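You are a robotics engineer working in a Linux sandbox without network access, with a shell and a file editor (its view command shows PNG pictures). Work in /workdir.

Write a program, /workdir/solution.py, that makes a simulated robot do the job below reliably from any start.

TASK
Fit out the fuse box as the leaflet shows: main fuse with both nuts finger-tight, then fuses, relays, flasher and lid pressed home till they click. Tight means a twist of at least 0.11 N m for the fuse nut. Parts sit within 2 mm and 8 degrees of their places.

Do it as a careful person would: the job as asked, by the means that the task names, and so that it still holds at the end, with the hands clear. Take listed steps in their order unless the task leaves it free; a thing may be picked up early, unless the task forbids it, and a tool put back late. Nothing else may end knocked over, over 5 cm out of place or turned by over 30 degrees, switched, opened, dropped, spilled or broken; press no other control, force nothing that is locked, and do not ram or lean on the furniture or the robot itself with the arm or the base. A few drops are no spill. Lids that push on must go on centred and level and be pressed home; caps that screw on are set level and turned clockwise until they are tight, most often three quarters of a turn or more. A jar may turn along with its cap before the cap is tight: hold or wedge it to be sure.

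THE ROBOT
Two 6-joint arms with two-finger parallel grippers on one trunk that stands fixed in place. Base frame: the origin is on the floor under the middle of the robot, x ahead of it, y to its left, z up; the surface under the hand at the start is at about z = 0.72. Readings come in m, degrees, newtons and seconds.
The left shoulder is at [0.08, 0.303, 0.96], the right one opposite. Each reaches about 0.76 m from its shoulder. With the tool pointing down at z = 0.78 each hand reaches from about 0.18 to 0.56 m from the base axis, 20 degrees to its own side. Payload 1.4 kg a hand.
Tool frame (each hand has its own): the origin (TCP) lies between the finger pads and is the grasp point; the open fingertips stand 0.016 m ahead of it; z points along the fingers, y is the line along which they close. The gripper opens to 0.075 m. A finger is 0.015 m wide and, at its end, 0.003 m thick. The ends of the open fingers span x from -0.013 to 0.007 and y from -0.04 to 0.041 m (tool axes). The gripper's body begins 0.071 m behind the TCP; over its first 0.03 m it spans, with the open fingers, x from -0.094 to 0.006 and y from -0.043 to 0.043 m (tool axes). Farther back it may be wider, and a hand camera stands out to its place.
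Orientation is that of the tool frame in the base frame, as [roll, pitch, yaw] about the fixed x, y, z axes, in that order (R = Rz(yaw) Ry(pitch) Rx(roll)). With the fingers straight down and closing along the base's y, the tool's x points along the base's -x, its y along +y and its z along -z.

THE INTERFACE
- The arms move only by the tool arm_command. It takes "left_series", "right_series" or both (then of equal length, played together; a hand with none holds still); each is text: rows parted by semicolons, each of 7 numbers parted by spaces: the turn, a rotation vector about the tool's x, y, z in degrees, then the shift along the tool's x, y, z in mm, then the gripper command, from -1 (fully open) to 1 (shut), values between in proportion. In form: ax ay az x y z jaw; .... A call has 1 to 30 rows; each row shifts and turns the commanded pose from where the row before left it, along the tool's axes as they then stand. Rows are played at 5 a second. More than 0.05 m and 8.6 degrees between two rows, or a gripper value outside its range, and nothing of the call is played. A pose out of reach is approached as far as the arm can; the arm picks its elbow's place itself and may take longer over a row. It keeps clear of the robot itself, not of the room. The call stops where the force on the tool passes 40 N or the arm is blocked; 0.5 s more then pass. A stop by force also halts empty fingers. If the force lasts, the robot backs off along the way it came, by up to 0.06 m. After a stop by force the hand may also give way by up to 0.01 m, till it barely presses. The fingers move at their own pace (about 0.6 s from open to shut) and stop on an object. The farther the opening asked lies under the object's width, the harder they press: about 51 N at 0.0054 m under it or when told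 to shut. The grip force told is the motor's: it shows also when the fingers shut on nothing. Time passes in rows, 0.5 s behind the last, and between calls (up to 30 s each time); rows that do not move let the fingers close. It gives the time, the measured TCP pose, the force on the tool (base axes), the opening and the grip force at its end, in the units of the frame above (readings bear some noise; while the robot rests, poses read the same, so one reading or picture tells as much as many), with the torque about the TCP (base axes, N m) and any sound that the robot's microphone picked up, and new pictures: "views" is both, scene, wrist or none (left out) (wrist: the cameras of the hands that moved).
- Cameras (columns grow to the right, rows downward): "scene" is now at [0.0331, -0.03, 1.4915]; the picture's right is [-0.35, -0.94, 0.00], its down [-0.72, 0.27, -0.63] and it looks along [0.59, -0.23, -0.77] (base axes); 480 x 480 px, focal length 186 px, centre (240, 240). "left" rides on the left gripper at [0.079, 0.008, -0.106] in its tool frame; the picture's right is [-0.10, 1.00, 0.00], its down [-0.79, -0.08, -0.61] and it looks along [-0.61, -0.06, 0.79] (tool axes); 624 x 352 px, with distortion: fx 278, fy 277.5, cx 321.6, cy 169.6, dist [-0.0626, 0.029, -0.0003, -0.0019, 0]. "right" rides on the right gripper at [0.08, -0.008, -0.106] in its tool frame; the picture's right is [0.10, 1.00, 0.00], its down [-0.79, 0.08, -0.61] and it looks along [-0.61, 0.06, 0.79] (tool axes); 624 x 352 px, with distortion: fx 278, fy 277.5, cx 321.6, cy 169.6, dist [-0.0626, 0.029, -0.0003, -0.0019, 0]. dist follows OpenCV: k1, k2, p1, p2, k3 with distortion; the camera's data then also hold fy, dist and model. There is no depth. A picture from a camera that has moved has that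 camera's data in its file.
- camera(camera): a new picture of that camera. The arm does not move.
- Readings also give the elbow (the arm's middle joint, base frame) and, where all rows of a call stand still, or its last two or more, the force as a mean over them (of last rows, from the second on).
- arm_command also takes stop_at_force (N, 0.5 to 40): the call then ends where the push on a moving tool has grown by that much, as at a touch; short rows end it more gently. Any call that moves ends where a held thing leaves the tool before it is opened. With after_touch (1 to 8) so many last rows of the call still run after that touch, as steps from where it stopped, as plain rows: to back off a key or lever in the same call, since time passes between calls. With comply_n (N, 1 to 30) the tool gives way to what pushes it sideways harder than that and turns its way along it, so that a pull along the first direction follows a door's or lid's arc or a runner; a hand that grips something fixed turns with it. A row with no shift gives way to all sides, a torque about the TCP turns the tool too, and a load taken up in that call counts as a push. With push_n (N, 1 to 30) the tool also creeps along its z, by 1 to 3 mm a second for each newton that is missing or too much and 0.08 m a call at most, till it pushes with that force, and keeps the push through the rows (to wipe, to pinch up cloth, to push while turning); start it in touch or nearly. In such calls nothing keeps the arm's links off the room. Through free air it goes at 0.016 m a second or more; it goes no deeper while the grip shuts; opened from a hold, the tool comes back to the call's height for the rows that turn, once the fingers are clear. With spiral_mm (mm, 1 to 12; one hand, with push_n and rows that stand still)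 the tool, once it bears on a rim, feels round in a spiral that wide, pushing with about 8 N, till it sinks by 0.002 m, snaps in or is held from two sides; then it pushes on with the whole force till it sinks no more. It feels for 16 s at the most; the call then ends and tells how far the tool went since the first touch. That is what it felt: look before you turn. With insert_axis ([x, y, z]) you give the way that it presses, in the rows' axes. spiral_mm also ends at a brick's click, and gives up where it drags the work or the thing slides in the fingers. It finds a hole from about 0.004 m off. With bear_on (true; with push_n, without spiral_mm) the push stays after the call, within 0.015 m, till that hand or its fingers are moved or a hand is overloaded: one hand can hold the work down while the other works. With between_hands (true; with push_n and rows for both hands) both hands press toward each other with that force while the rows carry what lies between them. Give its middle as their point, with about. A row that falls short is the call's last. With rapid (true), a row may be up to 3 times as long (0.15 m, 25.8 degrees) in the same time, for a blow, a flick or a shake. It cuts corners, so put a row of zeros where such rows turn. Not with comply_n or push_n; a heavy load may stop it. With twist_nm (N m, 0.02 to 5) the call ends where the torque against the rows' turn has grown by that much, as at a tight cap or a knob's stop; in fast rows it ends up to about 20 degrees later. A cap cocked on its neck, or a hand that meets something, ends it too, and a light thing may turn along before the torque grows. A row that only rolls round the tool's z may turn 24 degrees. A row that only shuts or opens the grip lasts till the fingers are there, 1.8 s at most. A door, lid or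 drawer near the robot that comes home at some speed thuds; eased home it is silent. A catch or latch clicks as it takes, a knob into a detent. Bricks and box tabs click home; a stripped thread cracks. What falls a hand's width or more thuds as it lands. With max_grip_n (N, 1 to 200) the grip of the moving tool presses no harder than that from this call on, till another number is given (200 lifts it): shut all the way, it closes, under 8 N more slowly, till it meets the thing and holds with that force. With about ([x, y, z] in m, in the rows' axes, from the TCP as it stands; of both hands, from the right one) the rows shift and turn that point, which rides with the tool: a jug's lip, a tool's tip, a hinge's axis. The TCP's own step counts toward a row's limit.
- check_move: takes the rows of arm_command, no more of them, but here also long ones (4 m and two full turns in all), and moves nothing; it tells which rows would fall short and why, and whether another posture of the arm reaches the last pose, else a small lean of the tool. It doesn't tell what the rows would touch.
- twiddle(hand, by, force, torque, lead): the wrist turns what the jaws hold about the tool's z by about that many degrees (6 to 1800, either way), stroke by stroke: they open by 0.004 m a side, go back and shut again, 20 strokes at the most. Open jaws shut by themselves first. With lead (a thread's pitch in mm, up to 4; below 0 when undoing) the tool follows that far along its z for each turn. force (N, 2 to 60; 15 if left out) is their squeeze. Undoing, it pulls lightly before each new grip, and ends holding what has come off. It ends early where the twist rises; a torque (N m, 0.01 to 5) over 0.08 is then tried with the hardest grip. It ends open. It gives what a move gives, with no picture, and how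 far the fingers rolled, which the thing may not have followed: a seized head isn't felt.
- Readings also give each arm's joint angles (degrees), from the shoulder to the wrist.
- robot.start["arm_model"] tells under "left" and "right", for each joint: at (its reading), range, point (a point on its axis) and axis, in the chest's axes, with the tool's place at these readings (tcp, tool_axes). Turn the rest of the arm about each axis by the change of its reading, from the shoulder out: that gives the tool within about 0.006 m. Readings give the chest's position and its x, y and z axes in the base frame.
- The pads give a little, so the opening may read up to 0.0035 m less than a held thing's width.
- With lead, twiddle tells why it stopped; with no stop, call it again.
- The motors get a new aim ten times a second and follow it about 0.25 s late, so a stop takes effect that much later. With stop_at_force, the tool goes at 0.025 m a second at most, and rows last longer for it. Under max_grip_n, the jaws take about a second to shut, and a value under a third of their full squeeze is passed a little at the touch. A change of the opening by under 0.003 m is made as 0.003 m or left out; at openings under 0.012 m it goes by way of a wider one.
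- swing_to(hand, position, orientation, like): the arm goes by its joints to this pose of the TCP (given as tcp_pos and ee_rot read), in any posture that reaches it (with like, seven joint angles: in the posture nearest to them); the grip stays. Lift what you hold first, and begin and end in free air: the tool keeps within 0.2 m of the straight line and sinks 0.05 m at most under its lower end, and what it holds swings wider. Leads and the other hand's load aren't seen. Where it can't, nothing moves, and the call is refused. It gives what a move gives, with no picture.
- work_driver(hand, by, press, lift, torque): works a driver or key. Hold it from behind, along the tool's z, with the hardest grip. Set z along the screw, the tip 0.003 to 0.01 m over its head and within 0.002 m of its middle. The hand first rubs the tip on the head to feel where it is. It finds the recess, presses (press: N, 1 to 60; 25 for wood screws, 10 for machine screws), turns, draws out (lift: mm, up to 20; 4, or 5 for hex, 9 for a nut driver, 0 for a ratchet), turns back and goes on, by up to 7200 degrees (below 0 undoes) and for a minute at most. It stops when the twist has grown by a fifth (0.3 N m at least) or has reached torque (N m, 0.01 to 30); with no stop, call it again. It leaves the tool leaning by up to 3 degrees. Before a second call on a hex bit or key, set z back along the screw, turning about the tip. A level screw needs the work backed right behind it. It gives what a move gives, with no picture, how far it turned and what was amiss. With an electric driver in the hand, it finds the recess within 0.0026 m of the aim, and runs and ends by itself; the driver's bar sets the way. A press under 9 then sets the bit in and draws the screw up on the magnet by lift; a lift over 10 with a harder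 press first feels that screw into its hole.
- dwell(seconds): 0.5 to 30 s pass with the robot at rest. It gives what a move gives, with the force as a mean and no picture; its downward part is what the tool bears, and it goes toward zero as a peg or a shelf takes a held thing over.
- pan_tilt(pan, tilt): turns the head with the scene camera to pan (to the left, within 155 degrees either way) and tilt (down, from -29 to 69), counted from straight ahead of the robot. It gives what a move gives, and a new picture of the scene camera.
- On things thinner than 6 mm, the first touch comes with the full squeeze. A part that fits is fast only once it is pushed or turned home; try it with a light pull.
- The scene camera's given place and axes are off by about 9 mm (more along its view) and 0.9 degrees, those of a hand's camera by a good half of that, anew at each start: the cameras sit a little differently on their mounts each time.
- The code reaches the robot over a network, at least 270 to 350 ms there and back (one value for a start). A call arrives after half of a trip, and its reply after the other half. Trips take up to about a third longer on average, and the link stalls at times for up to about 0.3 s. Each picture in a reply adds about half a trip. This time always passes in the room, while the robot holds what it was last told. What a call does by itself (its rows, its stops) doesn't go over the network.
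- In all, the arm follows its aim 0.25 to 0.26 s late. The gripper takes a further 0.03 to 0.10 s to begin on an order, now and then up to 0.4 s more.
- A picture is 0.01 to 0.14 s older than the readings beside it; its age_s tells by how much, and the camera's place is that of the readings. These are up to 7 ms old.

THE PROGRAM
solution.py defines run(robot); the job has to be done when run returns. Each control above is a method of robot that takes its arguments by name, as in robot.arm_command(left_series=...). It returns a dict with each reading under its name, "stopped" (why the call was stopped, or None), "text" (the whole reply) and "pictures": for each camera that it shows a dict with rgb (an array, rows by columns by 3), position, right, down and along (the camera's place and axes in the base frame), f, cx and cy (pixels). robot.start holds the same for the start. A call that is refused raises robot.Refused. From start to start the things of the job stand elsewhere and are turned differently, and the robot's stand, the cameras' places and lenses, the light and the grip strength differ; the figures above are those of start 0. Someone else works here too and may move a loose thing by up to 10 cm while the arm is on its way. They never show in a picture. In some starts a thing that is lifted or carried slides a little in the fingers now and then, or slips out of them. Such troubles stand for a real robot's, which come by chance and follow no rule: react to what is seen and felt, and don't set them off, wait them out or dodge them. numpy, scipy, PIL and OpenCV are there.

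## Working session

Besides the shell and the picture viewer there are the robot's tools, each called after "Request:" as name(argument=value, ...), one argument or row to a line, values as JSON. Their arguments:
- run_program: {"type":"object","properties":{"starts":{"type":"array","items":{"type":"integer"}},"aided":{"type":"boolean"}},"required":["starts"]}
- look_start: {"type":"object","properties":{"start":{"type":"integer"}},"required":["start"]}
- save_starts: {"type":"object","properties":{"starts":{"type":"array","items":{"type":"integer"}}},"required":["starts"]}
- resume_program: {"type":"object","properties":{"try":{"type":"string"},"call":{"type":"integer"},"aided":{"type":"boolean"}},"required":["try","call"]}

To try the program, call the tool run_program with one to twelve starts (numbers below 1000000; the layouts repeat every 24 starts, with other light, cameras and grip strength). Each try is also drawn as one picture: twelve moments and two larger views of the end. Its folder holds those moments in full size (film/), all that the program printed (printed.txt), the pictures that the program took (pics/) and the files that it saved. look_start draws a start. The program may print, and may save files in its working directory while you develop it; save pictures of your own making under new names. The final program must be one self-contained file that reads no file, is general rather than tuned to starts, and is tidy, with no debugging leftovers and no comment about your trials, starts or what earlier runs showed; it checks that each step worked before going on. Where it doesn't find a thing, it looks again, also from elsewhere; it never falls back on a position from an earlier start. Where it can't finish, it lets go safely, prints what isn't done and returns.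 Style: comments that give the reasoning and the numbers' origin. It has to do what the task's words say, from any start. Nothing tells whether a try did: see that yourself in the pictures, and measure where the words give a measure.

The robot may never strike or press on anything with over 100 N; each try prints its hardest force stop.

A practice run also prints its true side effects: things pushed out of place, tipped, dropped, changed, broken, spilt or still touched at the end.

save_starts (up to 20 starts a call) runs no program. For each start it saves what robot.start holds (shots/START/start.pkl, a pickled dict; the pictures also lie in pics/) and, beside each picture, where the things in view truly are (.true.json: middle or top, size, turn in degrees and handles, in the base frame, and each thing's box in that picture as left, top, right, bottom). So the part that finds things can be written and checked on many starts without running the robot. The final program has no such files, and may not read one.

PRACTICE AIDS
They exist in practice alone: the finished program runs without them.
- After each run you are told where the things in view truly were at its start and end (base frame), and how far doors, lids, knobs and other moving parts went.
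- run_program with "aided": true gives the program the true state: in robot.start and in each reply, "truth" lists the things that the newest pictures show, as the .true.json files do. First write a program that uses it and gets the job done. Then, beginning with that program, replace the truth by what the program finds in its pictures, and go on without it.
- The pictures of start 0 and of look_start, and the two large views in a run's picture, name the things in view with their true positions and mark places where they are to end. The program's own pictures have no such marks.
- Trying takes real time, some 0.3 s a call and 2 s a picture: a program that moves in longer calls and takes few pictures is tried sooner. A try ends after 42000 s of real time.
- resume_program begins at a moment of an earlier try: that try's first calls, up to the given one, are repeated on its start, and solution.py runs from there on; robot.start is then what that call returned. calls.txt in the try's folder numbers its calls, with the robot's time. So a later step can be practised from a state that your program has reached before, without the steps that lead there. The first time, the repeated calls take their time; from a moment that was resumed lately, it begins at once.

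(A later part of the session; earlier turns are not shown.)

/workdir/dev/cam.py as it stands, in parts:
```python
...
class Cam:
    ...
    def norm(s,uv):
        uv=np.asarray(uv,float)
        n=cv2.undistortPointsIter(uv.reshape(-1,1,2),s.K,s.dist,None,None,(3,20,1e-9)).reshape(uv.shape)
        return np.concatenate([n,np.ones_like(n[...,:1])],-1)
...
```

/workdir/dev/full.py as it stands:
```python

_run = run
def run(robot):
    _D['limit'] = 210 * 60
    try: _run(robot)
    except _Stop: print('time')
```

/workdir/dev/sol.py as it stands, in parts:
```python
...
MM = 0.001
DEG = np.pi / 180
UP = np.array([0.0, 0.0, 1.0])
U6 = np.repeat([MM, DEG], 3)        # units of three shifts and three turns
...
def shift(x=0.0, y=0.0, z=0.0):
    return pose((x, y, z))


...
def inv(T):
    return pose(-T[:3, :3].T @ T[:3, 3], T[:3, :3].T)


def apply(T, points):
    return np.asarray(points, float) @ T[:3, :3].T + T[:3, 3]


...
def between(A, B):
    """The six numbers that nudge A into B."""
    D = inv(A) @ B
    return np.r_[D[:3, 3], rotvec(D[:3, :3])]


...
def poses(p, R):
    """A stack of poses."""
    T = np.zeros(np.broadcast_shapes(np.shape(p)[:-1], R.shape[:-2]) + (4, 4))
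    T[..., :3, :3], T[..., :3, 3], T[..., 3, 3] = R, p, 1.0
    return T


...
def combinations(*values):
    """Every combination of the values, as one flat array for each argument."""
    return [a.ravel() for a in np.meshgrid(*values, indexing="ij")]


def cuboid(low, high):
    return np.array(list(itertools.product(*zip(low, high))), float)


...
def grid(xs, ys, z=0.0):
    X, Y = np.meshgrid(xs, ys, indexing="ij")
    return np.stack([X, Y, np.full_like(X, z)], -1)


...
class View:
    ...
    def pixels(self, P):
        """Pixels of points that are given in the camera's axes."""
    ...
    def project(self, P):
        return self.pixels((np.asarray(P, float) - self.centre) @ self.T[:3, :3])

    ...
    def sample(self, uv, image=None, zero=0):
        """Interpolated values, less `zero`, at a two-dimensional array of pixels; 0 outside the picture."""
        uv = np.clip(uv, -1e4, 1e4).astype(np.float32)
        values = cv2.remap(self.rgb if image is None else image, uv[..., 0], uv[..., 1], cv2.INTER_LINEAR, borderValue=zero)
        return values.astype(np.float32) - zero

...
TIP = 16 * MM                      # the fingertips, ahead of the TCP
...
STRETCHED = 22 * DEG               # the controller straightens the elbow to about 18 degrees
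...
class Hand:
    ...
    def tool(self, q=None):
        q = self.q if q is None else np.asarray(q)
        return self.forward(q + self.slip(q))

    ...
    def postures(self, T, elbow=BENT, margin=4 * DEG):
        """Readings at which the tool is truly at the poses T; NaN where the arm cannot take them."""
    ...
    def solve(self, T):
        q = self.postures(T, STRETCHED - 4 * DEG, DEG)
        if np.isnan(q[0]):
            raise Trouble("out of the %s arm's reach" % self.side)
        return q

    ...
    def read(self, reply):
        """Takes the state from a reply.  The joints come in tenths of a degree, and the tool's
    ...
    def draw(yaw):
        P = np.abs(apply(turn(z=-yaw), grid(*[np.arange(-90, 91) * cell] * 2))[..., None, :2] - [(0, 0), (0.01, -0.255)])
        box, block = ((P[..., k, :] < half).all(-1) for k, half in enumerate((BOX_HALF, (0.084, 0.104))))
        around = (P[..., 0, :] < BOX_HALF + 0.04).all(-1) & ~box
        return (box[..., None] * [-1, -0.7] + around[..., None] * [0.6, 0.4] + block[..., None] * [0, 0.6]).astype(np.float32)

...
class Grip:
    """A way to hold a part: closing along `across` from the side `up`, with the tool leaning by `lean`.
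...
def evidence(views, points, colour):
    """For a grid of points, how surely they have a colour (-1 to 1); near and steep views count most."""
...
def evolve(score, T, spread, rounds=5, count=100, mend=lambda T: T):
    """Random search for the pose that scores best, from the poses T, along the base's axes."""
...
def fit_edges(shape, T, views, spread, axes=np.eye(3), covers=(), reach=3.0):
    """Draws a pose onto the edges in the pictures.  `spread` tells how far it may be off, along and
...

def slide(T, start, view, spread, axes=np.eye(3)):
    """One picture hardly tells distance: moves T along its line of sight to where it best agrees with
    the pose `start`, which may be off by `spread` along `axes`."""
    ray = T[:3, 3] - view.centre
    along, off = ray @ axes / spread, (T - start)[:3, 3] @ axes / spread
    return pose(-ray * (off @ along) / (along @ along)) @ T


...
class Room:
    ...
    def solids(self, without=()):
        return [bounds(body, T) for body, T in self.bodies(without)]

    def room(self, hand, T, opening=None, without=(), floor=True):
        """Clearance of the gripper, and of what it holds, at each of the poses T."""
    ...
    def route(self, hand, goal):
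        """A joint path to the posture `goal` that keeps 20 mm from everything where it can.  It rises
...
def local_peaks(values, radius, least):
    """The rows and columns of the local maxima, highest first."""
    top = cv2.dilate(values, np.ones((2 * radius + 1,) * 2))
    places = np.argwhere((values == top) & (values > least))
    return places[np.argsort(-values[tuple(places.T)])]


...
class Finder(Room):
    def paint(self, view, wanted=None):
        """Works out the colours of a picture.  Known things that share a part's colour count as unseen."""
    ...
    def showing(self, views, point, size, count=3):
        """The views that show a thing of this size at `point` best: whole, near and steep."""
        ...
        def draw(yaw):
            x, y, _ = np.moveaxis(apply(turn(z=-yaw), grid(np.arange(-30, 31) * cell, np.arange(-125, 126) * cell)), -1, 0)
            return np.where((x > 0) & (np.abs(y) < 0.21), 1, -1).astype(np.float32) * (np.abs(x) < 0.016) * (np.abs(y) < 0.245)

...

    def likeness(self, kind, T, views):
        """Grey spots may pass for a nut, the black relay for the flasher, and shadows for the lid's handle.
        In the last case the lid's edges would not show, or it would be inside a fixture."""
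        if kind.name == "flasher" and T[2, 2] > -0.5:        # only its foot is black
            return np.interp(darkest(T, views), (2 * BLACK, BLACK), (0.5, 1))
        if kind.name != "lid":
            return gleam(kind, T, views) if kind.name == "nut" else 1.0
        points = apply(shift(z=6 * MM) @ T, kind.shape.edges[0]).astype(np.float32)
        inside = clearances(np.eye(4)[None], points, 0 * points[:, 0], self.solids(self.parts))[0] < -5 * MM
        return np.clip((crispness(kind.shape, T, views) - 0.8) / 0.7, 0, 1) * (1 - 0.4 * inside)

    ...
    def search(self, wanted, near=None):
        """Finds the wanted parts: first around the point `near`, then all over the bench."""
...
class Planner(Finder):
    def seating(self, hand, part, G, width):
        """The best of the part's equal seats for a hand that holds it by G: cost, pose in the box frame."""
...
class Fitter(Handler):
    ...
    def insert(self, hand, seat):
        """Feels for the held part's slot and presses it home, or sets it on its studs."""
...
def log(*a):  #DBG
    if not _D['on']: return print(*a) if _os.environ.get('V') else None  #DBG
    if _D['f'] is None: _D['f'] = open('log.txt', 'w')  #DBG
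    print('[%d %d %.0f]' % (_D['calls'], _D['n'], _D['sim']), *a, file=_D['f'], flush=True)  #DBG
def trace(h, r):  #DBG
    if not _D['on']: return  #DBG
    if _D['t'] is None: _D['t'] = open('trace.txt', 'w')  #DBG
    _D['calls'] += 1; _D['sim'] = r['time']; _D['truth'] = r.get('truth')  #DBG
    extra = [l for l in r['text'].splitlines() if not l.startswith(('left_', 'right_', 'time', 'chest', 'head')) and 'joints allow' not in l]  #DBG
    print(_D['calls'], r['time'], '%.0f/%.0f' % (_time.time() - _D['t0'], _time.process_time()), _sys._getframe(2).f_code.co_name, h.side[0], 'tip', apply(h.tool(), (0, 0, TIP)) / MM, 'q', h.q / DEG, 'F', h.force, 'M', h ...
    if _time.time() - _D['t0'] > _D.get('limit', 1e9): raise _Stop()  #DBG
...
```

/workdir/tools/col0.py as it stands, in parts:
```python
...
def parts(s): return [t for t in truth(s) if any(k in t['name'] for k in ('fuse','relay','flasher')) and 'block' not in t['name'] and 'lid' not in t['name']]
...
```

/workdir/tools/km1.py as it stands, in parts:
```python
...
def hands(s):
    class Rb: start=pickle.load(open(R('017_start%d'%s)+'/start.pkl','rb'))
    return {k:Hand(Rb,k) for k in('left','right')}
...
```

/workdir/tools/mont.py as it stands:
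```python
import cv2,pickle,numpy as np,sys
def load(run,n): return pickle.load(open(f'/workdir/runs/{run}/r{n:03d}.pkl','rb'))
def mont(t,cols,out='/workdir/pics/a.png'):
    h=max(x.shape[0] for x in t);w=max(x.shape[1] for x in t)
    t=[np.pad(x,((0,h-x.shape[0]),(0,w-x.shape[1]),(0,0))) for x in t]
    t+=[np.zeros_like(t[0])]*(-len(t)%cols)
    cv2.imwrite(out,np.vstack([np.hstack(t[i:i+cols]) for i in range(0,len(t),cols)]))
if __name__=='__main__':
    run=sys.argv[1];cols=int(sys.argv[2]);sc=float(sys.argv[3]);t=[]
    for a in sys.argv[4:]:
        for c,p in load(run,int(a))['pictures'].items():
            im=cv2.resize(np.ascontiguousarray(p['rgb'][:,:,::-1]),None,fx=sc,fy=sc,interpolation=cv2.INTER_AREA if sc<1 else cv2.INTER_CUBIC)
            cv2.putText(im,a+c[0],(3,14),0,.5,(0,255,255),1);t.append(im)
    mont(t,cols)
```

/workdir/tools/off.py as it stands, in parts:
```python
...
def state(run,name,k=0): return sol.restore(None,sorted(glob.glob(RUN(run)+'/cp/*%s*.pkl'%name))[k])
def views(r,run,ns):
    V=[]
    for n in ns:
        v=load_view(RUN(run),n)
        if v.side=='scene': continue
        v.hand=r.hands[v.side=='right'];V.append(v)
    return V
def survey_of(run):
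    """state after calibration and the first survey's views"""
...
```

```bash
cd /workdir && cat > /tmp/a.py <<'E'
import sys; sys.path.insert(0,'/workdir/tools')
from off import *
np.set_printoptions(precision=1,suppress=True,linewidth=200)
for run,q,side,lean,ac in (('067_start101',[-3.2,38.3,92.19,21.28,92.98,6.41],0,30,Y),('067_start103',[8.38,64.13,45.42,45.11,93.11,5.5],0,30,Y)):
    r=state(run,'done_20_A_fuse_of_slot_8'); h=r.hands[side]; lid=r.parts[-1]
    h.q=np.array(q)*DEG; h.opening=0.0493; g=Grip(lid.kind,Z,ac,lean*DEG,lid.kind.depth); h.load=lid; h.grip=inv(g.G)
    seat=r.seating(h,lid,g.G,h.opening)[1]
    T=shift(z=lid.kind.hover)@r.box@seat@g.G
    aside = T @ poses(cuboid((5, 5, 0), (-5, -5, 0)) * MM, np.eye(3))
    goal=h.solve(aside[np.nan_to_num(h.postures(aside, STRETCHED)[:, 2]).argmax()])
    path=r.route(h,goal)
    print(run,r.box[:3,3]*1e3,h.edge[1]/DEG,h.edge[-1]/DEG)
    for p in path:
        Tt=h.tool(p); L=Tt@h.grip
        print(p/DEG,apply(Tt,(0,0,TIP))*1e3,'room %.1f'%(r.room(h,Tt)[0]*1e3),'rim',np.sort(apply(L,lid.kind.shape.solids[1].corners)[:,2])[:4]*1e3)
E
python3 /tmp/a.py
```

```text
067_start101 [517.2  17.3 748.1] [0.4 2.2 0.7 1.3 1.2 0.7] [0.5 2.7 1.7 1.6 1.1 0.9]
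[-3.2 36.9 90.7 24.1 93.   6.4] [547.4 332.8 821.5] room 48.0 rim [768.  769.  773.2 774.2]
[-3.2 35.6 89.3 26.9 93.   6.4] [547.1 332.8 836.6] room 50.0 rim [783.1 784.  788.3 789.3]
[ 0.5 36.5 87.7 27.5 93.6  7.7] [553.1 303.  836.9] room 50.0 rim [783.6 784.6 788.4 789.4]
[ 4.1 37.4 86.2 28.  94.2  9. ] [557.1 272.5 837.2] room 50.0 rim [784.1 785.  788.5 789.4]
[ 7.7 38.3 84.7 28.6 94.9 10.2] [559.2 241.5 837.4] room 44.2 rim [784.5 785.4 788.4 789.4]
[11.4 39.2 83.2 29.1 95.5 11.5] [559.2 210.2 837.5] room 22.9 rim [784.9 785.8 788.3 789.2]
[15.  40.1 81.6 29.7 96.1 12.8] [557.3 178.7 837.6] room 12.9 rim [785.2 786.1 788.2 789. ]
[18.7 41.  80.1 30.2 96.8 14. ] [553.2 147.1 837.5] room 13.5 rim [785.5 786.3 787.9 788.6]
[22.3 41.9 78.6 30.8 97.4 15.3] [547.1 115.5 837.5] room 13.1 rim [785.8 786.4 787.6 788.2]
[26.  42.8 77.  31.3 98.  16.6] [538.9  84.1 837.3] room 13.2 rim [786.  786.4 787.3 787.7]
[29.6 43.7 75.5 31.9 98.6 17.9] [528.5  53.1 837.1] room 12.2 rim [786.2 786.4 786.8 787.1]
[33.3 44.6 74.  32.4 99.3 19.1] [516.1  22.6 836.8] room 15.3 rim [786.3 786.3 786.4 786.4]
[33.3 44.9 74.5 31.6 99.3 19.1] [516.1  22.6 832.6] room 12.2 rim [782.1 782.1 782.1 782.1]
067_start103 [483.2 -43.5 748.2] [0.5 1.3 1.1 1.2 1.2 0.8] [0.4 1.5 0.9 1.4 1.2 0.9]
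[ 8.4 63.5 41.9 49.2 93.1  5.5] [634.  221.1 822.1] room 49.5 rim [769.5 769.6 773.9 773.9]
[ 8.4 62.9 38.3 53.3 93.2  5.5] [634.  221.1 842.2] room 50.0 rim [789.5 789.6 793.9 794. ]
[ 8.3 62.3 34.8 57.3 93.2  5.5] [632.8 221.4 862.1] room 50.0 rim [809.5 809.6 813.9 813.9]
[12.  60.8 37.5 56.3 94.6  8.1] [622.9 187.9 863. ] room 50.0 rim [810.4 810.4 814.7 814.7]
[15.6 59.4 40.2 55.3 96.  10.7] [610.8 155.4 863.7] room 50.0 rim [811.1 811.3 815.3 815.5]
[19.2 58.  42.9 54.3 97.3 13.4] [596.7 123.9 864.4] room 41.5 rim [811.9 812.2 815.8 816.1]
[22.9 56.5 45.5 53.3 98.7 16. ] [581.3  93.4 864.6] room 41.5 rim [812.2 812.7 815.7 816.2]
[ 26.5  55.1  48.2  52.2 100.1  18.7] [564.6  64.1 864.3] room 40.5 rim [812.  812.6 815.2 815.7]
[ 30.1  53.7  50.9  51.2 101.5  21.3] [546.2  36.1 863.9] room 39.8 rim [811.9 812.4 814.5 815. ]
[ 33.8  52.2  53.6  50.2 102.8  24. ] [526.2   9.7 863.5] room 39.2 rim [811.8 812.3 813.7 814.2]
[ 37.4  50.8  56.3  49.2 104.2  26.6] [504.7 -15.1 862.9] room 37.8 rim [811.8 812.1 812.8 813.1]
[ 41.   49.4  59.   48.2 105.6  29.2] [481.8 -38.2 862.4] room 38.7 rim [811.9 811.9 811.9 811.9]
[ 41.1  50.   61.3  45.3 105.6  29.3] [482.1 -38.4 847.5] room 24.7 rim [797. 797. 797. 797.]
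[ 41.1  50.6  63.6  42.4 105.6  29.3] [481.8 -38.2 832.7] room 12.2 rim [782.2 782.2 782.2 782.2]
```

```bash
cd /workdir && cat > tools/bump.py <<'E'
# ends of travels (send followed by rebase) with a large force
import sys,glob,re,numpy as np
for pre in sys.argv[1:]:
  for d in sorted(glob.glob('/workdir/runs/'+pre+'*')):
    try: L=open(d+'/trace.txt').read().splitlines()
    except: continue
    out=[];n=0
    for a,b in zip(L,L[1:]):
        if ' send ' in a and ' rebase ' in b:
            n+=1
            g=lambda s,k:np.array(re.search(k+r' \[([^\]]*)\]',s).group(1).split(),float)
            F=g(a,' F'); dq=np.abs(g(a,' q')-g(b,' q')).max()
            if (np.linalg.norm(F)>7.5 or dq>1.2) and 'stopped' not in a: out.append('%s F%.0f dq%.1f z%.0f e%.0f'%(a.split()[0],np.linalg.norm(F),dq,g(a,'tip')[2],g(a,' q')[2]))
    print(d.split('/')[-1],n,'; '.join(out[:9]))
E
python3 tools/bump.py 059 064 067
```

```text
059_start49 248 90 F4 dq1.7 z897 e25
059_start51 270 
059_start69 244 44 F4 dq1.5 z879 e25
059_start72 308 
059_start74 275 
059_start82 259 47 F3 dq2.4 z843 e26
059_start84 315 89 F2 dq1.5 z880 e27
059_start95 816 
064_start1004 597 
064_start1006 237 
064_start1010 477 
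064_start1025 277 
064_start1030 225 
064_start1045 250 
064_start1050 369 
064_start1055 272 
067_start100 243 44 F3 dq1.3 z852 e27
067_start101 316 2913 F18 dq1.2 z854 e74; 2918 F21 dq1.3 z848 e73; 2927 F20 dq0.6 z897 e38; 2930 F20 dq0.6 z908 e50
067_start102 231 
067_start103 408 
067_start104 249 
067_start105 231 
067_start106 244 
067_start107 303 
```

```bash
cd /workdir && a=""; for s in 100 102 104 105; do n=$(ls runs/067_start$s/v | tail -1 | sed 's/.pkl//'); a="$a 067_start$s:$n"; done; tools/vv x 2 $a 067_start103:694 067_start103:670; cat src/dbg.py; cat dev/e24.py dev/e21.py; sed -n '/^class View/,/^def /p' src/s1_geom.py
```

```text
import pickle as _pk, os as _os, time as _time, sys as _sys  #DBG
np.set_printoptions(precision=2, suppress=True, linewidth=220)  #DBG
_D = dict(n=0, calls=0, f=None, t=None, t0=_time.time(), on=_os.path.exists('.link'), sim=0)  #DBG
def log(*a):  #DBG
    if not _D['on']: return print(*a) if _os.environ.get('V') else None  #DBG
    if _D['f'] is None: _D['f'] = open('log.txt', 'w')  #DBG
    print('[%d %d %.0f]' % (_D['calls'], _D['n'], _D['sim']), *a, file=_D['f'], flush=True)  #DBG
def trace(h, r):  #DBG
    if not _D['on']: return  #DBG
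    if _D['t'] is None: _D['t'] = open('trace.txt', 'w')  #DBG
    _D['calls'] += 1; _D['sim'] = r['time']; _D['truth'] = r.get('truth')  #DBG
    extra = [l for l in r['text'].splitlines() if not l.startswith(('left_', 'right_', 'time', 'chest', 'head')) and 'joints allow' not in l]  #DBG
    print(_D['calls'], r['time'], '%.0f/%.0f' % (_time.time() - _D['t0'], _time.process_time()), _sys._getframe(2).f_code.co_name, h.side[0], 'tip', apply(h.tool(), (0, 0, TIP)) / MM, 'q', h.q / DEG, 'F', h.force, 'M', h.moment, 'op', h.opening, h.grip_force, r['stopped'] or '', *extra, file=_D['t'], flush=True)  #DBG
    if _time.time() - _D['t0'] > _D.get('limit', 1e9): raise _Stop()  #DBG
class _Stop(Exception): pass  #DBG
def keep_view(v):  #DBG
    if not _D['on']: return  #DBG
    _D['n'] += 1; v.n = _D['n']; d = dict(v.__dict__); d['side'] = d.pop('hand').side if 'hand' in d else 'scene'  #DBG
    d['rgb'] = cv2.imencode('.png', v.rgb)[1]; d['free'] = cv2.imencode('.png', v.free)[1]; d['truth'] = _D.get('truth')  #DBG
    _os.makedirs('v', exist_ok=True); _pk.dump(d, open('v/%04d.pkl' % _D['n'], 'wb'))  #DBG
def load_view(run, n):  #DBG
    v = View.__new__(View); v.__dict__ = _pk.load(open('%s/v/%04d.pkl' % (run, n), 'rb'))  #DBG
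    v.rgb = cv2.imdecode(v.rgb, -1); v.free = cv2.imdecode(v.free, -1); return v  #DBG
def draw(v, shapes, centre=None, size=60, zoom=4, text=''):  #DBG
    c = v.project(shapes[0][1][:3, 3] if centre is None else centre)  #DBG
    im = cv2.warpAffine(v.rgb[:, :, ::-1], np.array([[zoom, 0, zoom * (size / 2 - c[0])], [0, zoom, zoom * (size / 2 - c[1])]]), (int(size * zoom),) * 2, flags=cv2.INTER_CUBIC)  #DBG
    im = np.ascontiguousarray(np.clip(im * float(np.clip(150 / (np.percentile(im, 80) + 1), 1, 2.2)), 0, 255).astype(np.uint8))  #DBG
    for k, (shape, T) in enumerate(shapes):  #DBG
        for p in (v.project(apply(T, visible_edges(shape, T, v, ())[0])) - c + size / 2) * zoom:  #DBG
            cv2.circle(im, tuple(int(x) for x in np.clip(p, -1e4, 1e4) * 8), 6, [(255, 255, 0), (255, 0, 255), (0, 255, 0)][k % 3], -1, cv2.LINE_AA, 3)  #DBG
    cv2.putText(im, text, (3, 13), 0, .42, (0, 255, 255), 1); return im  #DBG
class _P(_pk.Pickler):  #DBG
    def persistent_id(self, o):  #DBG
        if o is _D.get('robot', 0): return 'robot'  #DBG
        if isinstance(o, type) and globals().get(o.__name__) is o and o.__module__ == View.__module__: return 'c' + o.__name__  #DBG
        if isinstance(o, Kind): return 'k' + [k for k, v in KINDS.items() if v is o][0]  #DBG
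        if isinstance(o, np.ndarray) and o.ndim > 1 and o.shape[:2] == (352, 624): return 'none'  #DBG
class _U(_pk.Unpickler):  #DBG
    def persistent_load(self, p): return _D.get('robot') if p == 'robot' else None if p == 'none' else KINDS[p[1:]] if p[0] == 'k' else globals()[p[1:]]  #DBG
def checkpoint(obj, name):  #DBG
    if not _D['on']: return  #DBG
    _D['robot'] = obj.robot; _os.makedirs('cp', exist_ok=True); log('checkpoint', name)  #DBG
    _P(open('cp/%09.1f_%s.pkl' % (_D['sim'], name.replace(' ', '_')), 'wb')).dump(obj)  #DBG
def restore(robot, path=None):  #DBG
    import glob; _D['robot'] = robot  #DBG
    if path is None:  #DBG
        c = glob.glob('/workdir/runs/*_start%s/cp/*.pkl' % _os.getcwd().split('start')[-1])  #DBG
        path = min(sorted(c)[::-1], key=lambda f: round(abs(float(f.split('/')[-1].split('_')[0]) - robot.start['time']), 1))  #DBG
    log('restore', path, robot and robot.start['time']); obj = _U(open(path, 'rb')).load()  #DBG
    if getattr(obj, 'block', None) is None: obj.block = obj.box @ BLOCK_PLACE  #DBG
    for p in obj.parts: p.__dict__.setdefault('shunned', []); p.__dict__.setdefault('upset', False); p.__dict__.setdefault('ends', None); p.__dict__.setdefault('shade', -0.3 * bool(p.black)); p.doubted = np.inf; p.black = None if p.name == 'flasher' else p.black  #DBG
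    for h in obj.hands: h.errors = np.r_[h.errors, 0][:18]  #DBG
    for h in obj.hands if robot else (): q = h.q; h.read(robot.start); log('drift', (h.q - q) / DEG)  #DBG
    return obj  #DBG
_S = []  #DBG
def shot(v, shapes, text='', centre=None, size=None):  #DBG
    if not _D['on']: return  #DBG
    if size is None: size = float(np.clip(2.6 * 278 * (shapes[0][0].high - shapes[0][0].low).max() / np.linalg.norm(shapes[0][1][:3, 3] - v.centre), 60, 400))  #DBG
    _os.makedirs('s', exist_ok=True); _S.append(0)  #DBG
    cv2.imwrite('s/%04d_%d.jpg' % (len(_S), v.n), cv2.resize(draw(v, shapes, centre, size, 240.01 / size, '%d%s %s' % (v.n, v.hand.side[0], text)), (240, 240)))  #DBG
def keep_held(v, kind, T, r):  #DBG
    if not _D['on']: return  #DBG
    _os.makedirs('h', exist_ok=True); _pk.dump(([k for k, x in KINDS.items() if x is kind][0], T, [(h.tool(), h.opening, h.load is not None) for h in r.hands]), open('h/%04d.pkl' % v.n, 'wb'))  #DBG

def fresh(robot, name='found'):
    import glob
    s = int(_os.getcwd().split('start')[-1]); r = restore(robot, sorted(glob.glob('/workdir/runs/*_start%d/cp/*_%s.pkl' % (s, name)))[-1])
    for h in r.hands: h.command = h.q.copy()
    return s, r

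def run(robot):
    s, r = fresh(robot); _D['limit'] = 14 * 60; p = r.parts[8]
    Fitter.ways = lambda self, part, up, fitting: Planner.ways(self, part, up, fitting) if up[2] < -0.5 else []
    try:
        r.search_again(p)
        r.persist(r.fit, p, 4)
    except _Stop: print('time')

def check(h, T):
    d = between(h.forward(h.command), h.forward(h.solve(T)))
    return h.robot.check_move(**{h.side + '_series': ' '.join('%.3f' % v for v in (*d[3:] / DEG, *d[:3] / MM, h.jaw))})['text']

def guard_map(r):
    h = r.hands[0]; h.set_opening(.025)
    r.travel(h, h.solve(pose((.30, .35, .80), attitudes(0.))))
    for lean, roll, side in [(-40, 0, 0), (-35, 0, 0), (-30, 0, 0), (-40, 30, 0), (-40, -30, 0), (-40, 60, 0), (-40, 90, 0), (-30, 60, 0), (-30, 90, 0), (-20, 90, 0), (-10, 90, 0), (0, 90, 0), (0, 0, 0), (-50, 90, 0), (-50, 45, 0)]:
        R = attitudes(0., lean * DEG, roll * DEG, side * DEG); at = lambda x, z=.724: pose((x, .35, z), R) @ shift(z=-TIP)
        try: h.follow(h.arc(h.solve(at(.31, .80)))); h.rebase()
        except Trouble as e: log('  ', e); continue
        lo, hi, why = .12, .30, ''
        for _ in range(7):
            x = (lo + hi) / 2
            try: t = check(h, at(x))
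            except Trouble as e: t = 'short ' + str(e)
            if 'every row is in reach' not in t: lo, why = x, t
            else: hi = x
        pts, rad = gripper_points(.025); q = h.solve(at(hi))
        log('MAP', lean, roll, side, '%.0f' % (hi / MM), 'guard %.0f plate %.0f' % tuple(clearances(h.forward(q)[None], pts, rad, [bounds(b, np.eye(4))])[0] / MM for b in (GUARD, PLATE)), why[:200].replace('\n', '|'))

def run(robot):
    s, r = fresh(robot); _D['limit'] = 26 * 60
    for p in r.parts: p.doubted = p.done = False
    plan = {24: [7, 9, 8], 25: [5, 3, 15], 27: [0, 1, 2], 34: [8, 4, 6], 36: [17, 13], 43: [0, 2, 3]}
    todo = [r.parts[k] for k in plan.get(s, [])]
    def in_hand(self, hand, T):
        if hand.load in todo:
            todo.remove(hand.load)
            if not hand.load.kind.flat: self.travel(hand, hand.solve(T))
            else:
                path = self.route(hand, hand.solve(T)); self.park(self.other(hand)); hand.follow(path[:max(1, len(path) // 4)])
            log('DROP', hand.load.name, hand.tool()[:3, 3]); hand.set_opening(hand.opening + .012); hand.play([hand.command] * 5); hand.jaw = 1.; hand.play([hand.command] * 4)
            hand.check_load()
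        Finder.in_hand(self, hand, T)
    Fitter.in_hand = in_hand; Fitter.screw = lambda self, part: None
    try:
        if s == 42: return guard_map(r)
        if s == 23:
            r.find_block(); log('block', between(r.box @ BLOCK_PLACE, r.block) / U6)
            r.persist(r.fit, r.parts[12], 2)
        for k in plan.get(s, []): r.persist(r.fit, r.parts[k], 3)
    except _Stop: print('time')
class View:
    """One picture and the pose of its camera (x right, y down, z along the view)."""

    def __init__(self, picture):
        self.rgb = np.ascontiguousarray(picture["rgb"])
        axes = np.array([picture["right"], picture["down"], picture["along"]], float).T
        self.T = pose(picture["position"], Rotation.from_matrix(axes).as_matrix())
        self.K = np.array([[picture["f"], 0, picture["cx"]],
                           [0, picture.get("fy", picture["f"]), picture["cy"]], [0, 0, 1.0]])
        self.dist = np.array(picture.get("dist", np.zeros(5)), float)
        self.free = self.outside([])        # 0 where a gripper hides the scene

    @property
    def centre(self):
        return self.T[:3, 3]

    def pixels(self, P):
        """Pixels of points that are given in the camera's axes."""
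        z = np.maximum(P[..., 2], 1e-4)
        x, y = P[..., 0] / z, P[..., 1] / z
        k1, k2, p1, p2, k3 = self.dist.tolist()
        (fx, _, cx), (_, fy, cy), _ = self.K.tolist()
        r = np.minimum(x * x + y * y, 4.0)
        g = 1 + r * (k1 + r * (k2 + r * k3))
        u = x * g + 2 * p1 * x * y + p2 * (r + 2 * x * x)
        v = y * g + p1 * (r + 2 * y * y) + 2 * p2 * x * y
        return np.stack([fx * u + cx, fy * v + cy], -1)

    def project(self, P):
        return self.pixels((np.asarray(P, float) - self.centre) @ self.T[:3, :3])

    def rays(self, uv):
        uv = np.asarray(uv, float)
        n = cv2.undistortPointsIter(uv.reshape(-1, 1, 2), self.K, self.dist, None, None, (3, 20, 1e-9))
        n = n.reshape(uv.shape)
        return np.concatenate([n, np.ones_like(n[..., :1])], -1) @ self.T[:3, :3].T

    def on_level(self, uv, z):
        d = self.rays(uv)
        return self.centre + d * ((z - self.centre[2]) / d[..., 2])[..., None]

    def sample(self, uv, image=None, zero=0):
        """Interpolated values, less `zero`, at a two-dimensional array of pixels; 0 outside the picture."""
        uv = np.clip(uv, -1e4, 1e4).astype(np.float32)
        values = cv2.remap(self.rgb if image is None else image, uv[..., 0], uv[..., 1], cv2.INTER_LINEAR, borderValue=zero)
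        return values.astype(np.float32) - zero

    def colour(self, uv, name):
        """How surely the pixels have a colour, from -1 to 1, once `classify` has worked that out."""
        return self.sample(uv, self.colours[name], 128) / 127

    def masked(self, mask):
        """A copy in which all outside the mask counts as unseen."""
        view = copy.copy(self)
        view.free = self.free * mask
        view.colours = {name: np.where(mask, image, np.uint8(128)) for name, image in self.colours.items()}
        return view

    def outside(self, bodies, margin=0):
        """A mask of the pixels that show none of the convex bodies, each given by its points."""
        mask = np.ones(self.rgb.shape[:2], np.uint8)
        for points in bodies:
            P = (points - self.centre) @ self.T[:3, :3]
            P = P[P[:, 2] > 0.25 * np.linalg.norm(P, axis=1)]        # the rest is far out of the picture
            if len(P):
                hull = cv2.convexHull(self.pixels(P).round().astype(np.int32))
                cv2.fillConvexPoly(mask, hull, 0)
                cv2.polylines(mask, [hull], True, 0, max(1, 2 * margin))
        return mask
```

View /workdir/pics/a.png

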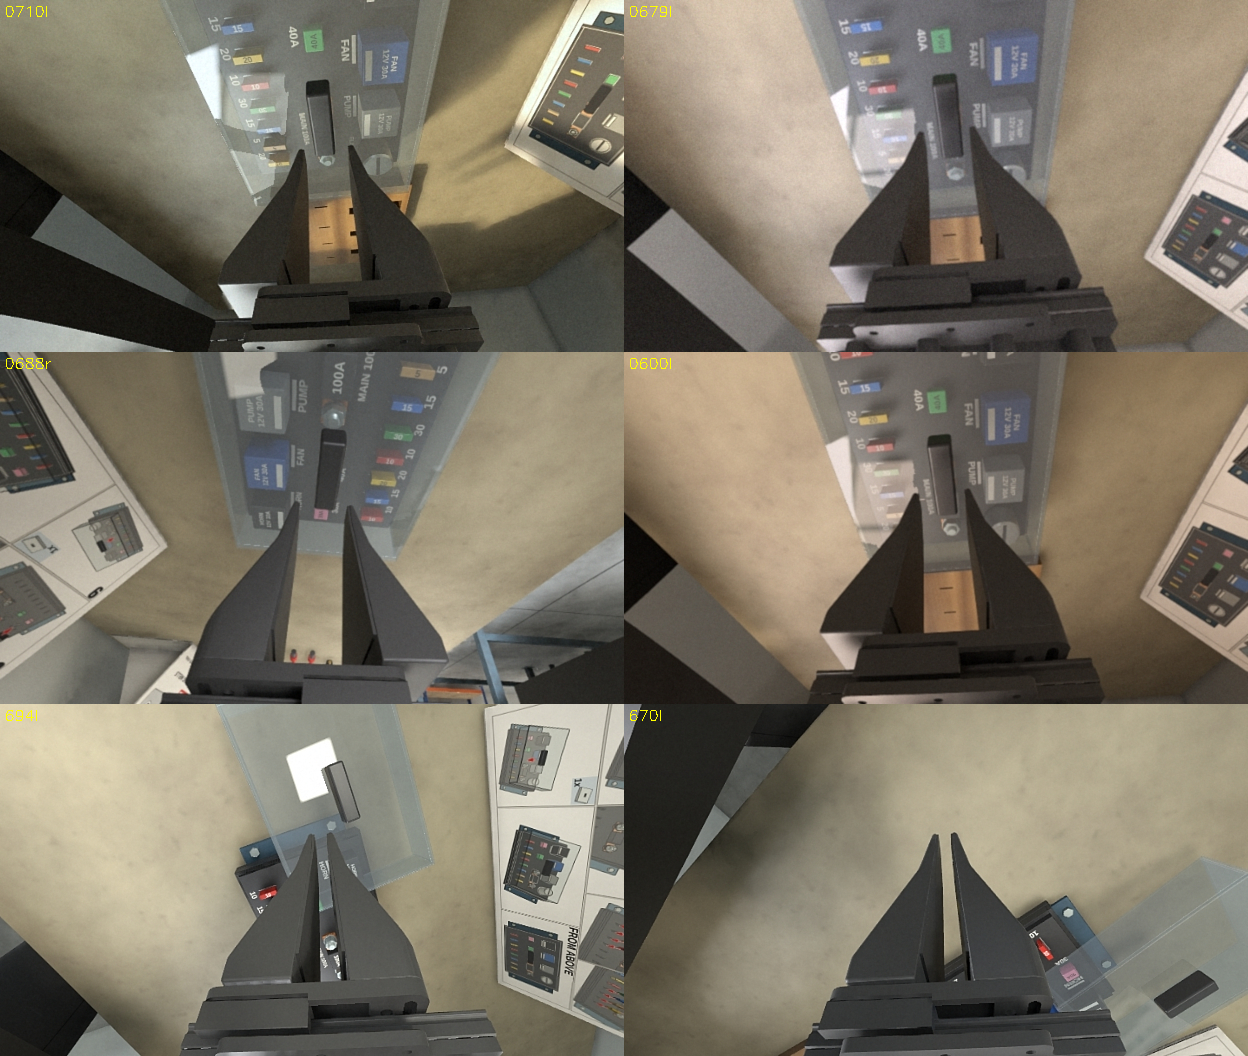

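```bash
cd /workdir && cp -r src /tmp/src_067 && tools/ed dev/full.py <<'E'
sub('s4v','''def slide(T, start''','''def grain(view, blur):
    """The strength and the doubled angle of the edges around each pixel.  Noise and print cancel out in it."""
    down, right = np.gradient(cv2.GaussianBlur(np.sqrt(view.rgb.astype(np.float32) + 4), (0, 0), 1.0), axis=(0, 1))
    square = ((down - 1j * right) ** 2).sum(2)
    square *= cv2.erode(view.free, np.ones((5, 5))) / (np.abs(square) + 0.01)        # a faint edge counts nearly in full
    return cv2.GaussianBlur(np.dstack([square.real, square.imag]), (0, 0), blur)


def alignment(shape, T, views, grains):
    """For each body of a clear thing and the poses T, how well its edges run with the pictures' grain, up to 1."""
    ends = np.array([edge[:2] for solid in shape.solids for edge in solid.edges], np.float32)
    points = np.linspace(ends[:, 0], ends[:, 1], 9, axis=1).reshape(-1, 3)
    total, length = 0.0, 1.0
    for view, field in zip(views, grains):
        M = (inv(view.T) @ T).astype(np.float32)
        uv = view.pixels(points @ M[:, :3, :3].transpose(0, 2, 1) + M[:, None, :3, 3]).reshape(len(T), len(ends), -1, 2)
        middles, steps = [(uv[:, :, 1:] + sign * uv[:, :, :-1]).reshape(len(T), -1, 2) / 2 for sign in (1, -1)]
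        step, seen = steps @ (1, 1j), view.sample(middles, view.free)
        weights = np.repeat(np.linalg.norm(ends[:, 1] - ends[:, 0], axis=1) / MM, 8)
        total = total + weights * (view.sample(middles, field) @ (1, -1j) * step / (step.conj() + 1e-9)).real
        length = length + weights * (0.3 + 0.7 * seen)
    return np.divide(*[values.reshape(len(T), len(shape.solids), -1).sum(2).T for values in (total, length)])


def slide(T, start''')
sub('s6','''    def likeness(self''','''    def fit_askew(self, kind, point, views):
        """Score and pose of a lid whose handle is near `point`, at any tilt."""
        rise, roll, pitch, yaw = combinations(np.array([-8, 8]) * MM, *[np.arange(-24, 25, 8) * DEG] * 2, np.arange(0, 180, 5) * DEG)
        T = poses(point + np.outer(rise, UP), Rotation.from_euler("xyz", np.c_[roll, pitch, yaw]).as_matrix())
        for blur in 5.0, 2.0, 0.8:
            score = functools.partial(alignment, kind.shape, views=views, grains=[grain(view, blur) for view in views])
            T = evolve(lambda T: score(T).sum(0), T, blur * np.array([1, 1, 2, 1.5, 1.5, 0.7]) * U6, 5, 400)[None]
        log('askew', apply(inv(self.box), [point, T[0, :3, 3]]).ravel() / MM, T[0, 2, :3], score(T).ravel(), len(views))  #DBG
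        return score(T).min(), T[0]

    def fallen(self, kind, views, ground):
        """Like `candidates`, for a lid that may have fallen onto other things.  Its handle is darker than what is around it."""
        levels = ground[::2, ::2] * (1, 1, 0) + (self.bench + np.arange(52, 115, 12) * MM)[:, None, None, None] * UP
        blobs = np.array([cv2.GaussianBlur(cv2.morphologyEx(evidence(views, points, "shade"), cv2.MORPH_BLACKHAT, np.ones((9, 9))), (0, 0), 2.5)
                          for points in levels]) * cv2.blur(evidence(views, levels[2], "haze"), (23, 23)).clip(0)
        peaks = [levels[blobs[:, i, j].argmax(), i, j] for i, j in local_peaks(blobs.max(0), 5, 0.004)[:5]]
        return [(*self.fit_askew(kind, point, seen), seen) for point in peaks for seen in [self.showing(views, point, 0.04, 5)] if seen]

    def likeness(self''')
E
cat > /tmp/b.py <<'E'
import sys,os; sys.path.insert(0,'/workdir/tools'); os.environ['V']='1'
from off import *
run='067_start103'; r=state(run,'trouble'); lid=r.parts[-1]; lid.T=None
for h in r.hands: h.load=None
ims=[]
for ns in (range(664,667),range(667,694),range(667,695)):
    V=views(r,run,ns)
    for v in V: r.paint(v)
    ground = apply(r.box, grid(np.arange(-0.32, 0.32, 2 * MM), np.arange(-0.56, 0.52, 2 * MM)))
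    t=time.time(); O=r.fallen(lid.kind,V,ground); print(time.time()-t)
    s,T,seen=max(O,key=lambda o:o[0]); T2=fit_edges(lid.kind.shape,T,seen,np.array([2,2,2,2,2,2])*U6)[0]; print(between(T,T2)/U6)
    for v in (seen*4)[:4]: ims.append(draw(v,[(lid.kind.shape,T)],size=350,zoom=.9,text='%d'%v.n))
mont(ims,4)
E
python3 /tmp/b.py
```

```text
restore /workdir/runs/067_start103/cp/0005093.1_trouble.pkl None
askew [ 60.   184.    23.75  66.42 156.37  21.06] [0.34 0.31 0.89] [0.57 0.14] 1
0.18958568572998047
[-0.79 -3.03 -1.25 -0.71  2.66  0.56]
askew [-16.   -52.    23.75  -5.08 -49.55  12.14] [-0.01  0.17  0.98] [0.33 0.39] 2
askew [-16.    36.    71.75  -7.68  20.75  75.1 ] [-0.03  0.3   0.95] [0.15 0.28] 2
askew [ 16.   -52.    23.75   7.58 -54.21  49.45] [ 0.36 -0.31  0.88] [0.2  0.32] 2
askew [ 52.   160.    35.75  56.45 150.76  39.13] [0.1  0.13 0.99] [0.4  0.49] 2
1.3111040592193604
[ 0.13 -0.29 -1.78  1.16  1.67 -0.29]
askew [-16.   -52.    23.75  -5.08 -49.55  12.14] [-0.01  0.17  0.98] [0.33 0.39] 2
askew [-16.    36.    71.75  -7.68  20.75  75.1 ] [-0.03  0.3   0.95] [0.15 0.28] 2
askew [ 16.   -52.    23.75   7.58 -54.21  49.45] [ 0.36 -0.31  0.88] [0.2  0.32] 2
askew [ 56.   160.    35.75  56.55 151.53  38.97] [0.12 0.14 0.98] [0.46 0.54] 1
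1.225832223892212
[ 1.15  0.71  1.24  1.26  6.26 -0.36]
```

View /workdir/pics/a.png

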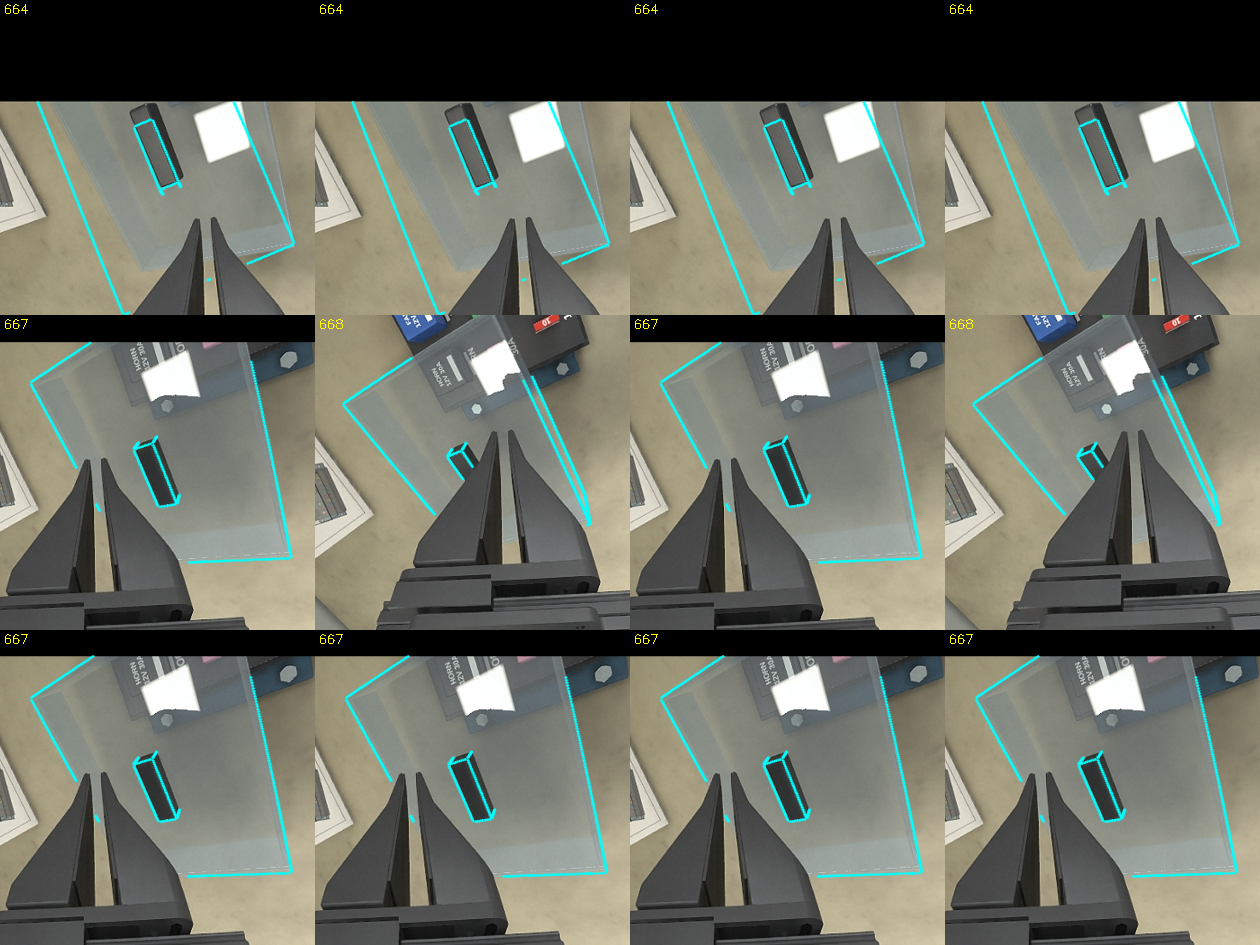

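```bash
cd /workdir && tools/ed dev/full.py <<'E'
cut('s6','    def fit_askew','    def likeness','''    def fit_askew(self, kind, point, views):
        """Score, pose and views of a lid whose handle is near `point`, at any tilt."""
        spots = point + grid(*[np.arange(-0.08, 0.09, 0.02)] * 2)
        views = sorted(views, key=lambda view: -view.sample(view.project(spots), view.free).mean() / np.linalg.norm(view.centre - point))[:6]
        rise, roll, pitch, yaw = combinations(np.array([-8, 8]) * MM, *[np.arange(-24, 25, 8) * DEG] * 2, np.arange(0, 180, 5) * DEG)
        T = poses(point + np.outer(rise, UP), Rotation.from_euler("xyz", np.c_[roll, pitch, yaw]).as_matrix())
        for blur in 5.0, 2.0, 0.8:
            score = functools.partial(alignment, kind.shape, views=views, grains=[grain(view, blur) for view in views])
            T = evolve(lambda T: score(T).sum(0), T, blur * np.array([1, 1, 2, 1.5, 1.5, 0.7]) * U6, 5, 400)[None]
        log('askew', apply(inv(self.box), [point, T[0, :3, 3]]).ravel() / MM, T[0, 2, :3], score(T).ravel(), [view.n for view in views])  #DBG
        return score(T).min(), T[0], views

    def fallen(self, kind, views, ground):
        """Like `candidates`, for a lid that may have fallen onto other things.  Its handle is darker than what is around it."""
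        levels = ground[::2, ::2] * (1, 1, 0) + (self.bench + np.arange(52, 115, 12) * MM)[:, None, None, None] * UP
        blobs = np.array([cv2.GaussianBlur(cv2.morphologyEx(evidence(views, points, "shade"), cv2.MORPH_BLACKHAT, np.ones((9, 9))), (0, 0), 2.5)
                          for points in levels]) * cv2.blur(evidence(views, levels[2], "haze"), (23, 23)).clip(0)
        return [self.fit_askew(kind, levels[blobs[:, i, j].argmax(), i, j], views) for i, j in local_peaks(blobs.max(0), 5, 0.004)[:5]]

''')
E
python3 /tmp/b.py
```

```text
restore /workdir/runs/067_start103/cp/0005093.1_trouble.pkl None
askew [ 60.   184.    23.75  55.72 152.35  40.66] [0.07 0.18 0.98] [0.42 0.34] [666, 664, 665]
0.44220972061157227
[ 1.63  3.93  2.21  0.49  1.83 -1.36]
askew [-16.   -52.    23.75   0.79 -53.88  -8.41] [-0.09  0.16  0.98] [0.26 0.33] [691, 690, 689, 687, 692, 672]
askew [-16.    36.    71.75 -21.2   54.89  45.14] [-0.37 -0.3   0.88] [0.24 0.19] [691, 669, 668, 672, 673, 687]
askew [ 16.   -52.    23.75  22.52 -49.09  21.67] [ 0.3  -0.01  0.95] [0.18 0.29] [691, 690, 689, 692, 672, 687]
askew [-320.    464.     47.75 -326.43  485.22   35.38] [ 0.02 -0.69  0.72] [0.11 0.09] [677, 671, 669, 667, 668, 670]
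askew [ 52.   160.    35.75  56.09 150.63  39.45] [0.09 0.13 0.99] [0.56 0.42] [678, 667, 673, 668, 669, 691]
3.84000301361084
[-0.1   0.16 -1.05  0.81  1.01  0.06]
askew [-16.   -52.    23.75   0.79 -53.88  -8.41] [-0.09  0.16  0.98] [0.26 0.33] [691, 690, 689, 687, 692, 672]
askew [-16.    36.    71.75 -21.2   54.89  45.14] [-0.37 -0.3   0.88] [0.24 0.19] [691, 669, 668, 672, 673, 687]
askew [ 16.   -52.    23.75  22.52 -49.09  21.67] [ 0.3  -0.01  0.95] [0.18 0.29] [691, 690, 689, 692, 672, 687]
askew [-320.    464.     47.75 -326.43  485.22   35.38] [ 0.02 -0.69  0.72] [0.11 0.09] [677, 671, 669, 667, 668, 670]
askew [ 56.   160.    35.75  56.26 150.7   39.08] [0.09 0.13 0.99] [0.56 0.46] [678, 667, 694, 673, 668, 669]
3.8803837299346924
[-0.02  0.24 -1.34  0.67  1.23 -0.07]
```

```bash
cd /workdir && cat > tools/tlid.py <<'E'
import sys,os; sys.path.insert(0,'/workdir/tools')
from off import *
for run in sys.argv[1:]:
    try: r,V=survey_of(run); f=state(run,'found')
    except Exception as e: print(run,'--',e); continue
    lid=r.parts[-1]; r.leaflet=f.leaflet; R=f.parts[-1].T
    for v in V: r.paint(v)
    ground = apply(r.box, grid(np.arange(-0.32, 0.32, 2 * MM), np.arange(-0.56, 0.52, 2 * MM)))
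    O=r.fallen(lid.kind,V,ground); out=[]
    for s,T,seen in O:
        a=alignment(lid.kind.shape,T[None],seen,[grain(v,.8) for v in seen]).ravel()
        near=R is not None and np.linalg.norm((T-R)[:3,3])<.04
        out.append('%.2f/%.2f'%tuple(a)+(' <%s tilt %.1f>'%(np.round((T-R)[:3,3]*1e3).astype(int),np.arccos(T[2,2])/DEG) if near else ''))
    print(run,' | '.join(out),flush=True)
E
(python3 tools/tlid.py 067_start10{0,1,2,3,4,5,6,7} 064_start1004 031_start4 031_start13 > /tmp/o1 2>&1 &  python3 tools/tlid.py 044_start{24,25,26,27,29,31,34,35,36,38,42,43} > /tmp/o2 2>&1; wait); cat /tmp/o1 /tmp/o2
```

```text
067_start100 0.11/0.27 | 0.04/0.43 | 0.10/0.15 | 0.10/0.18 | 0.10/0.22
067_start101 0.08/0.29 | 0.12/0.17 | 0.12/0.06 | 0.13/0.12 | 0.15/0.26
067_start102 0.09/0.23 | 0.17/0.18 | 0.08/0.35 | 0.16/0.06 | 0.60/0.35 <[0 0 0] tilt 0.2>
067_start103 0.11/0.23 | 0.22/0.13 | 0.16/0.20 | 0.50/0.33 <[0 0 1] tilt 1.3> | 0.12/0.36
067_start104 0.16/0.28 | 0.10/0.34 | 0.60/0.39 <[-1  0 -1] tilt 0.3> | 0.17/0.09 | 0.18/0.15
067_start105 0.05/0.38 | 0.45/0.07 | 0.07/0.13 | 0.55/0.44 <[0 0 0] tilt 0.5> | 0.14/0.21 <[-17 -13  23] tilt 16.1>
067_start106 0.09/0.35 | 0.10/0.40 | 0.38/0.42 <[ 1  1 -2] tilt 0.7> | 0.15/0.07 | 0.14/0.08
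067_start107 0.06/0.20 | 0.12/0.19 | 0.14/0.04 | 0.48/0.46 <[ 2  0 -1] tilt 0.6> | 0.12/0.11
064_start1004 0.16/0.25 | 0.15/0.14 <[-18  -7  32] tilt 39.4> | 0.48/0.49 | 0.22/0.03 | 0.12/0.28
031_start4 -- 'Part' object has no attribute 'black'
031_start13 -- 'Part' object has no attribute 'black'
044_start24 0.08/0.22 | 0.08/0.30 | 0.13/0.22 | 0.10/0.01 | 0.63/0.42 <[0 0 0] tilt 0.5>
044_start25 0.08/0.39 | 0.04/0.26 | 0.10/0.27 | 0.16/0.13 | 0.13/0.12
044_start26 -- list index out of range
044_start27 0.12/0.33 | 0.07/0.37 | 0.66/0.39 <[ 1  0 -2] tilt 0.4>
044_start29 -- list index out of range
044_start31 -- list index out of range
044_start34 0.05/0.45 | 0.06/0.23 | 0.08/0.27 | 0.22/0.10 | 0.10/0.11
044_start35 -- list index out of range
044_start36 0.09/0.33 | 0.18/0.05 | 0.11/0.27 | 0.28/0.16 | 0.04/0.11
044_start38 0.15/0.12 | 0.09/0.30 | 0.08/0.42 | 0.16/0.26 | 0.19/0.07
044_start42 0.09/0.39 | 0.17/0.25 | 0.56/0.44 <[ 1  1 -1] tilt 0.3> | 0.20/0.14 | 0.19/0.12
044_start43 0.11/0.32 | 0.58/0.42 <[ 0  1 -1] tilt 0.4> | 0.06/0.17 | 0.08/0.05 | 0.11/0.06
```

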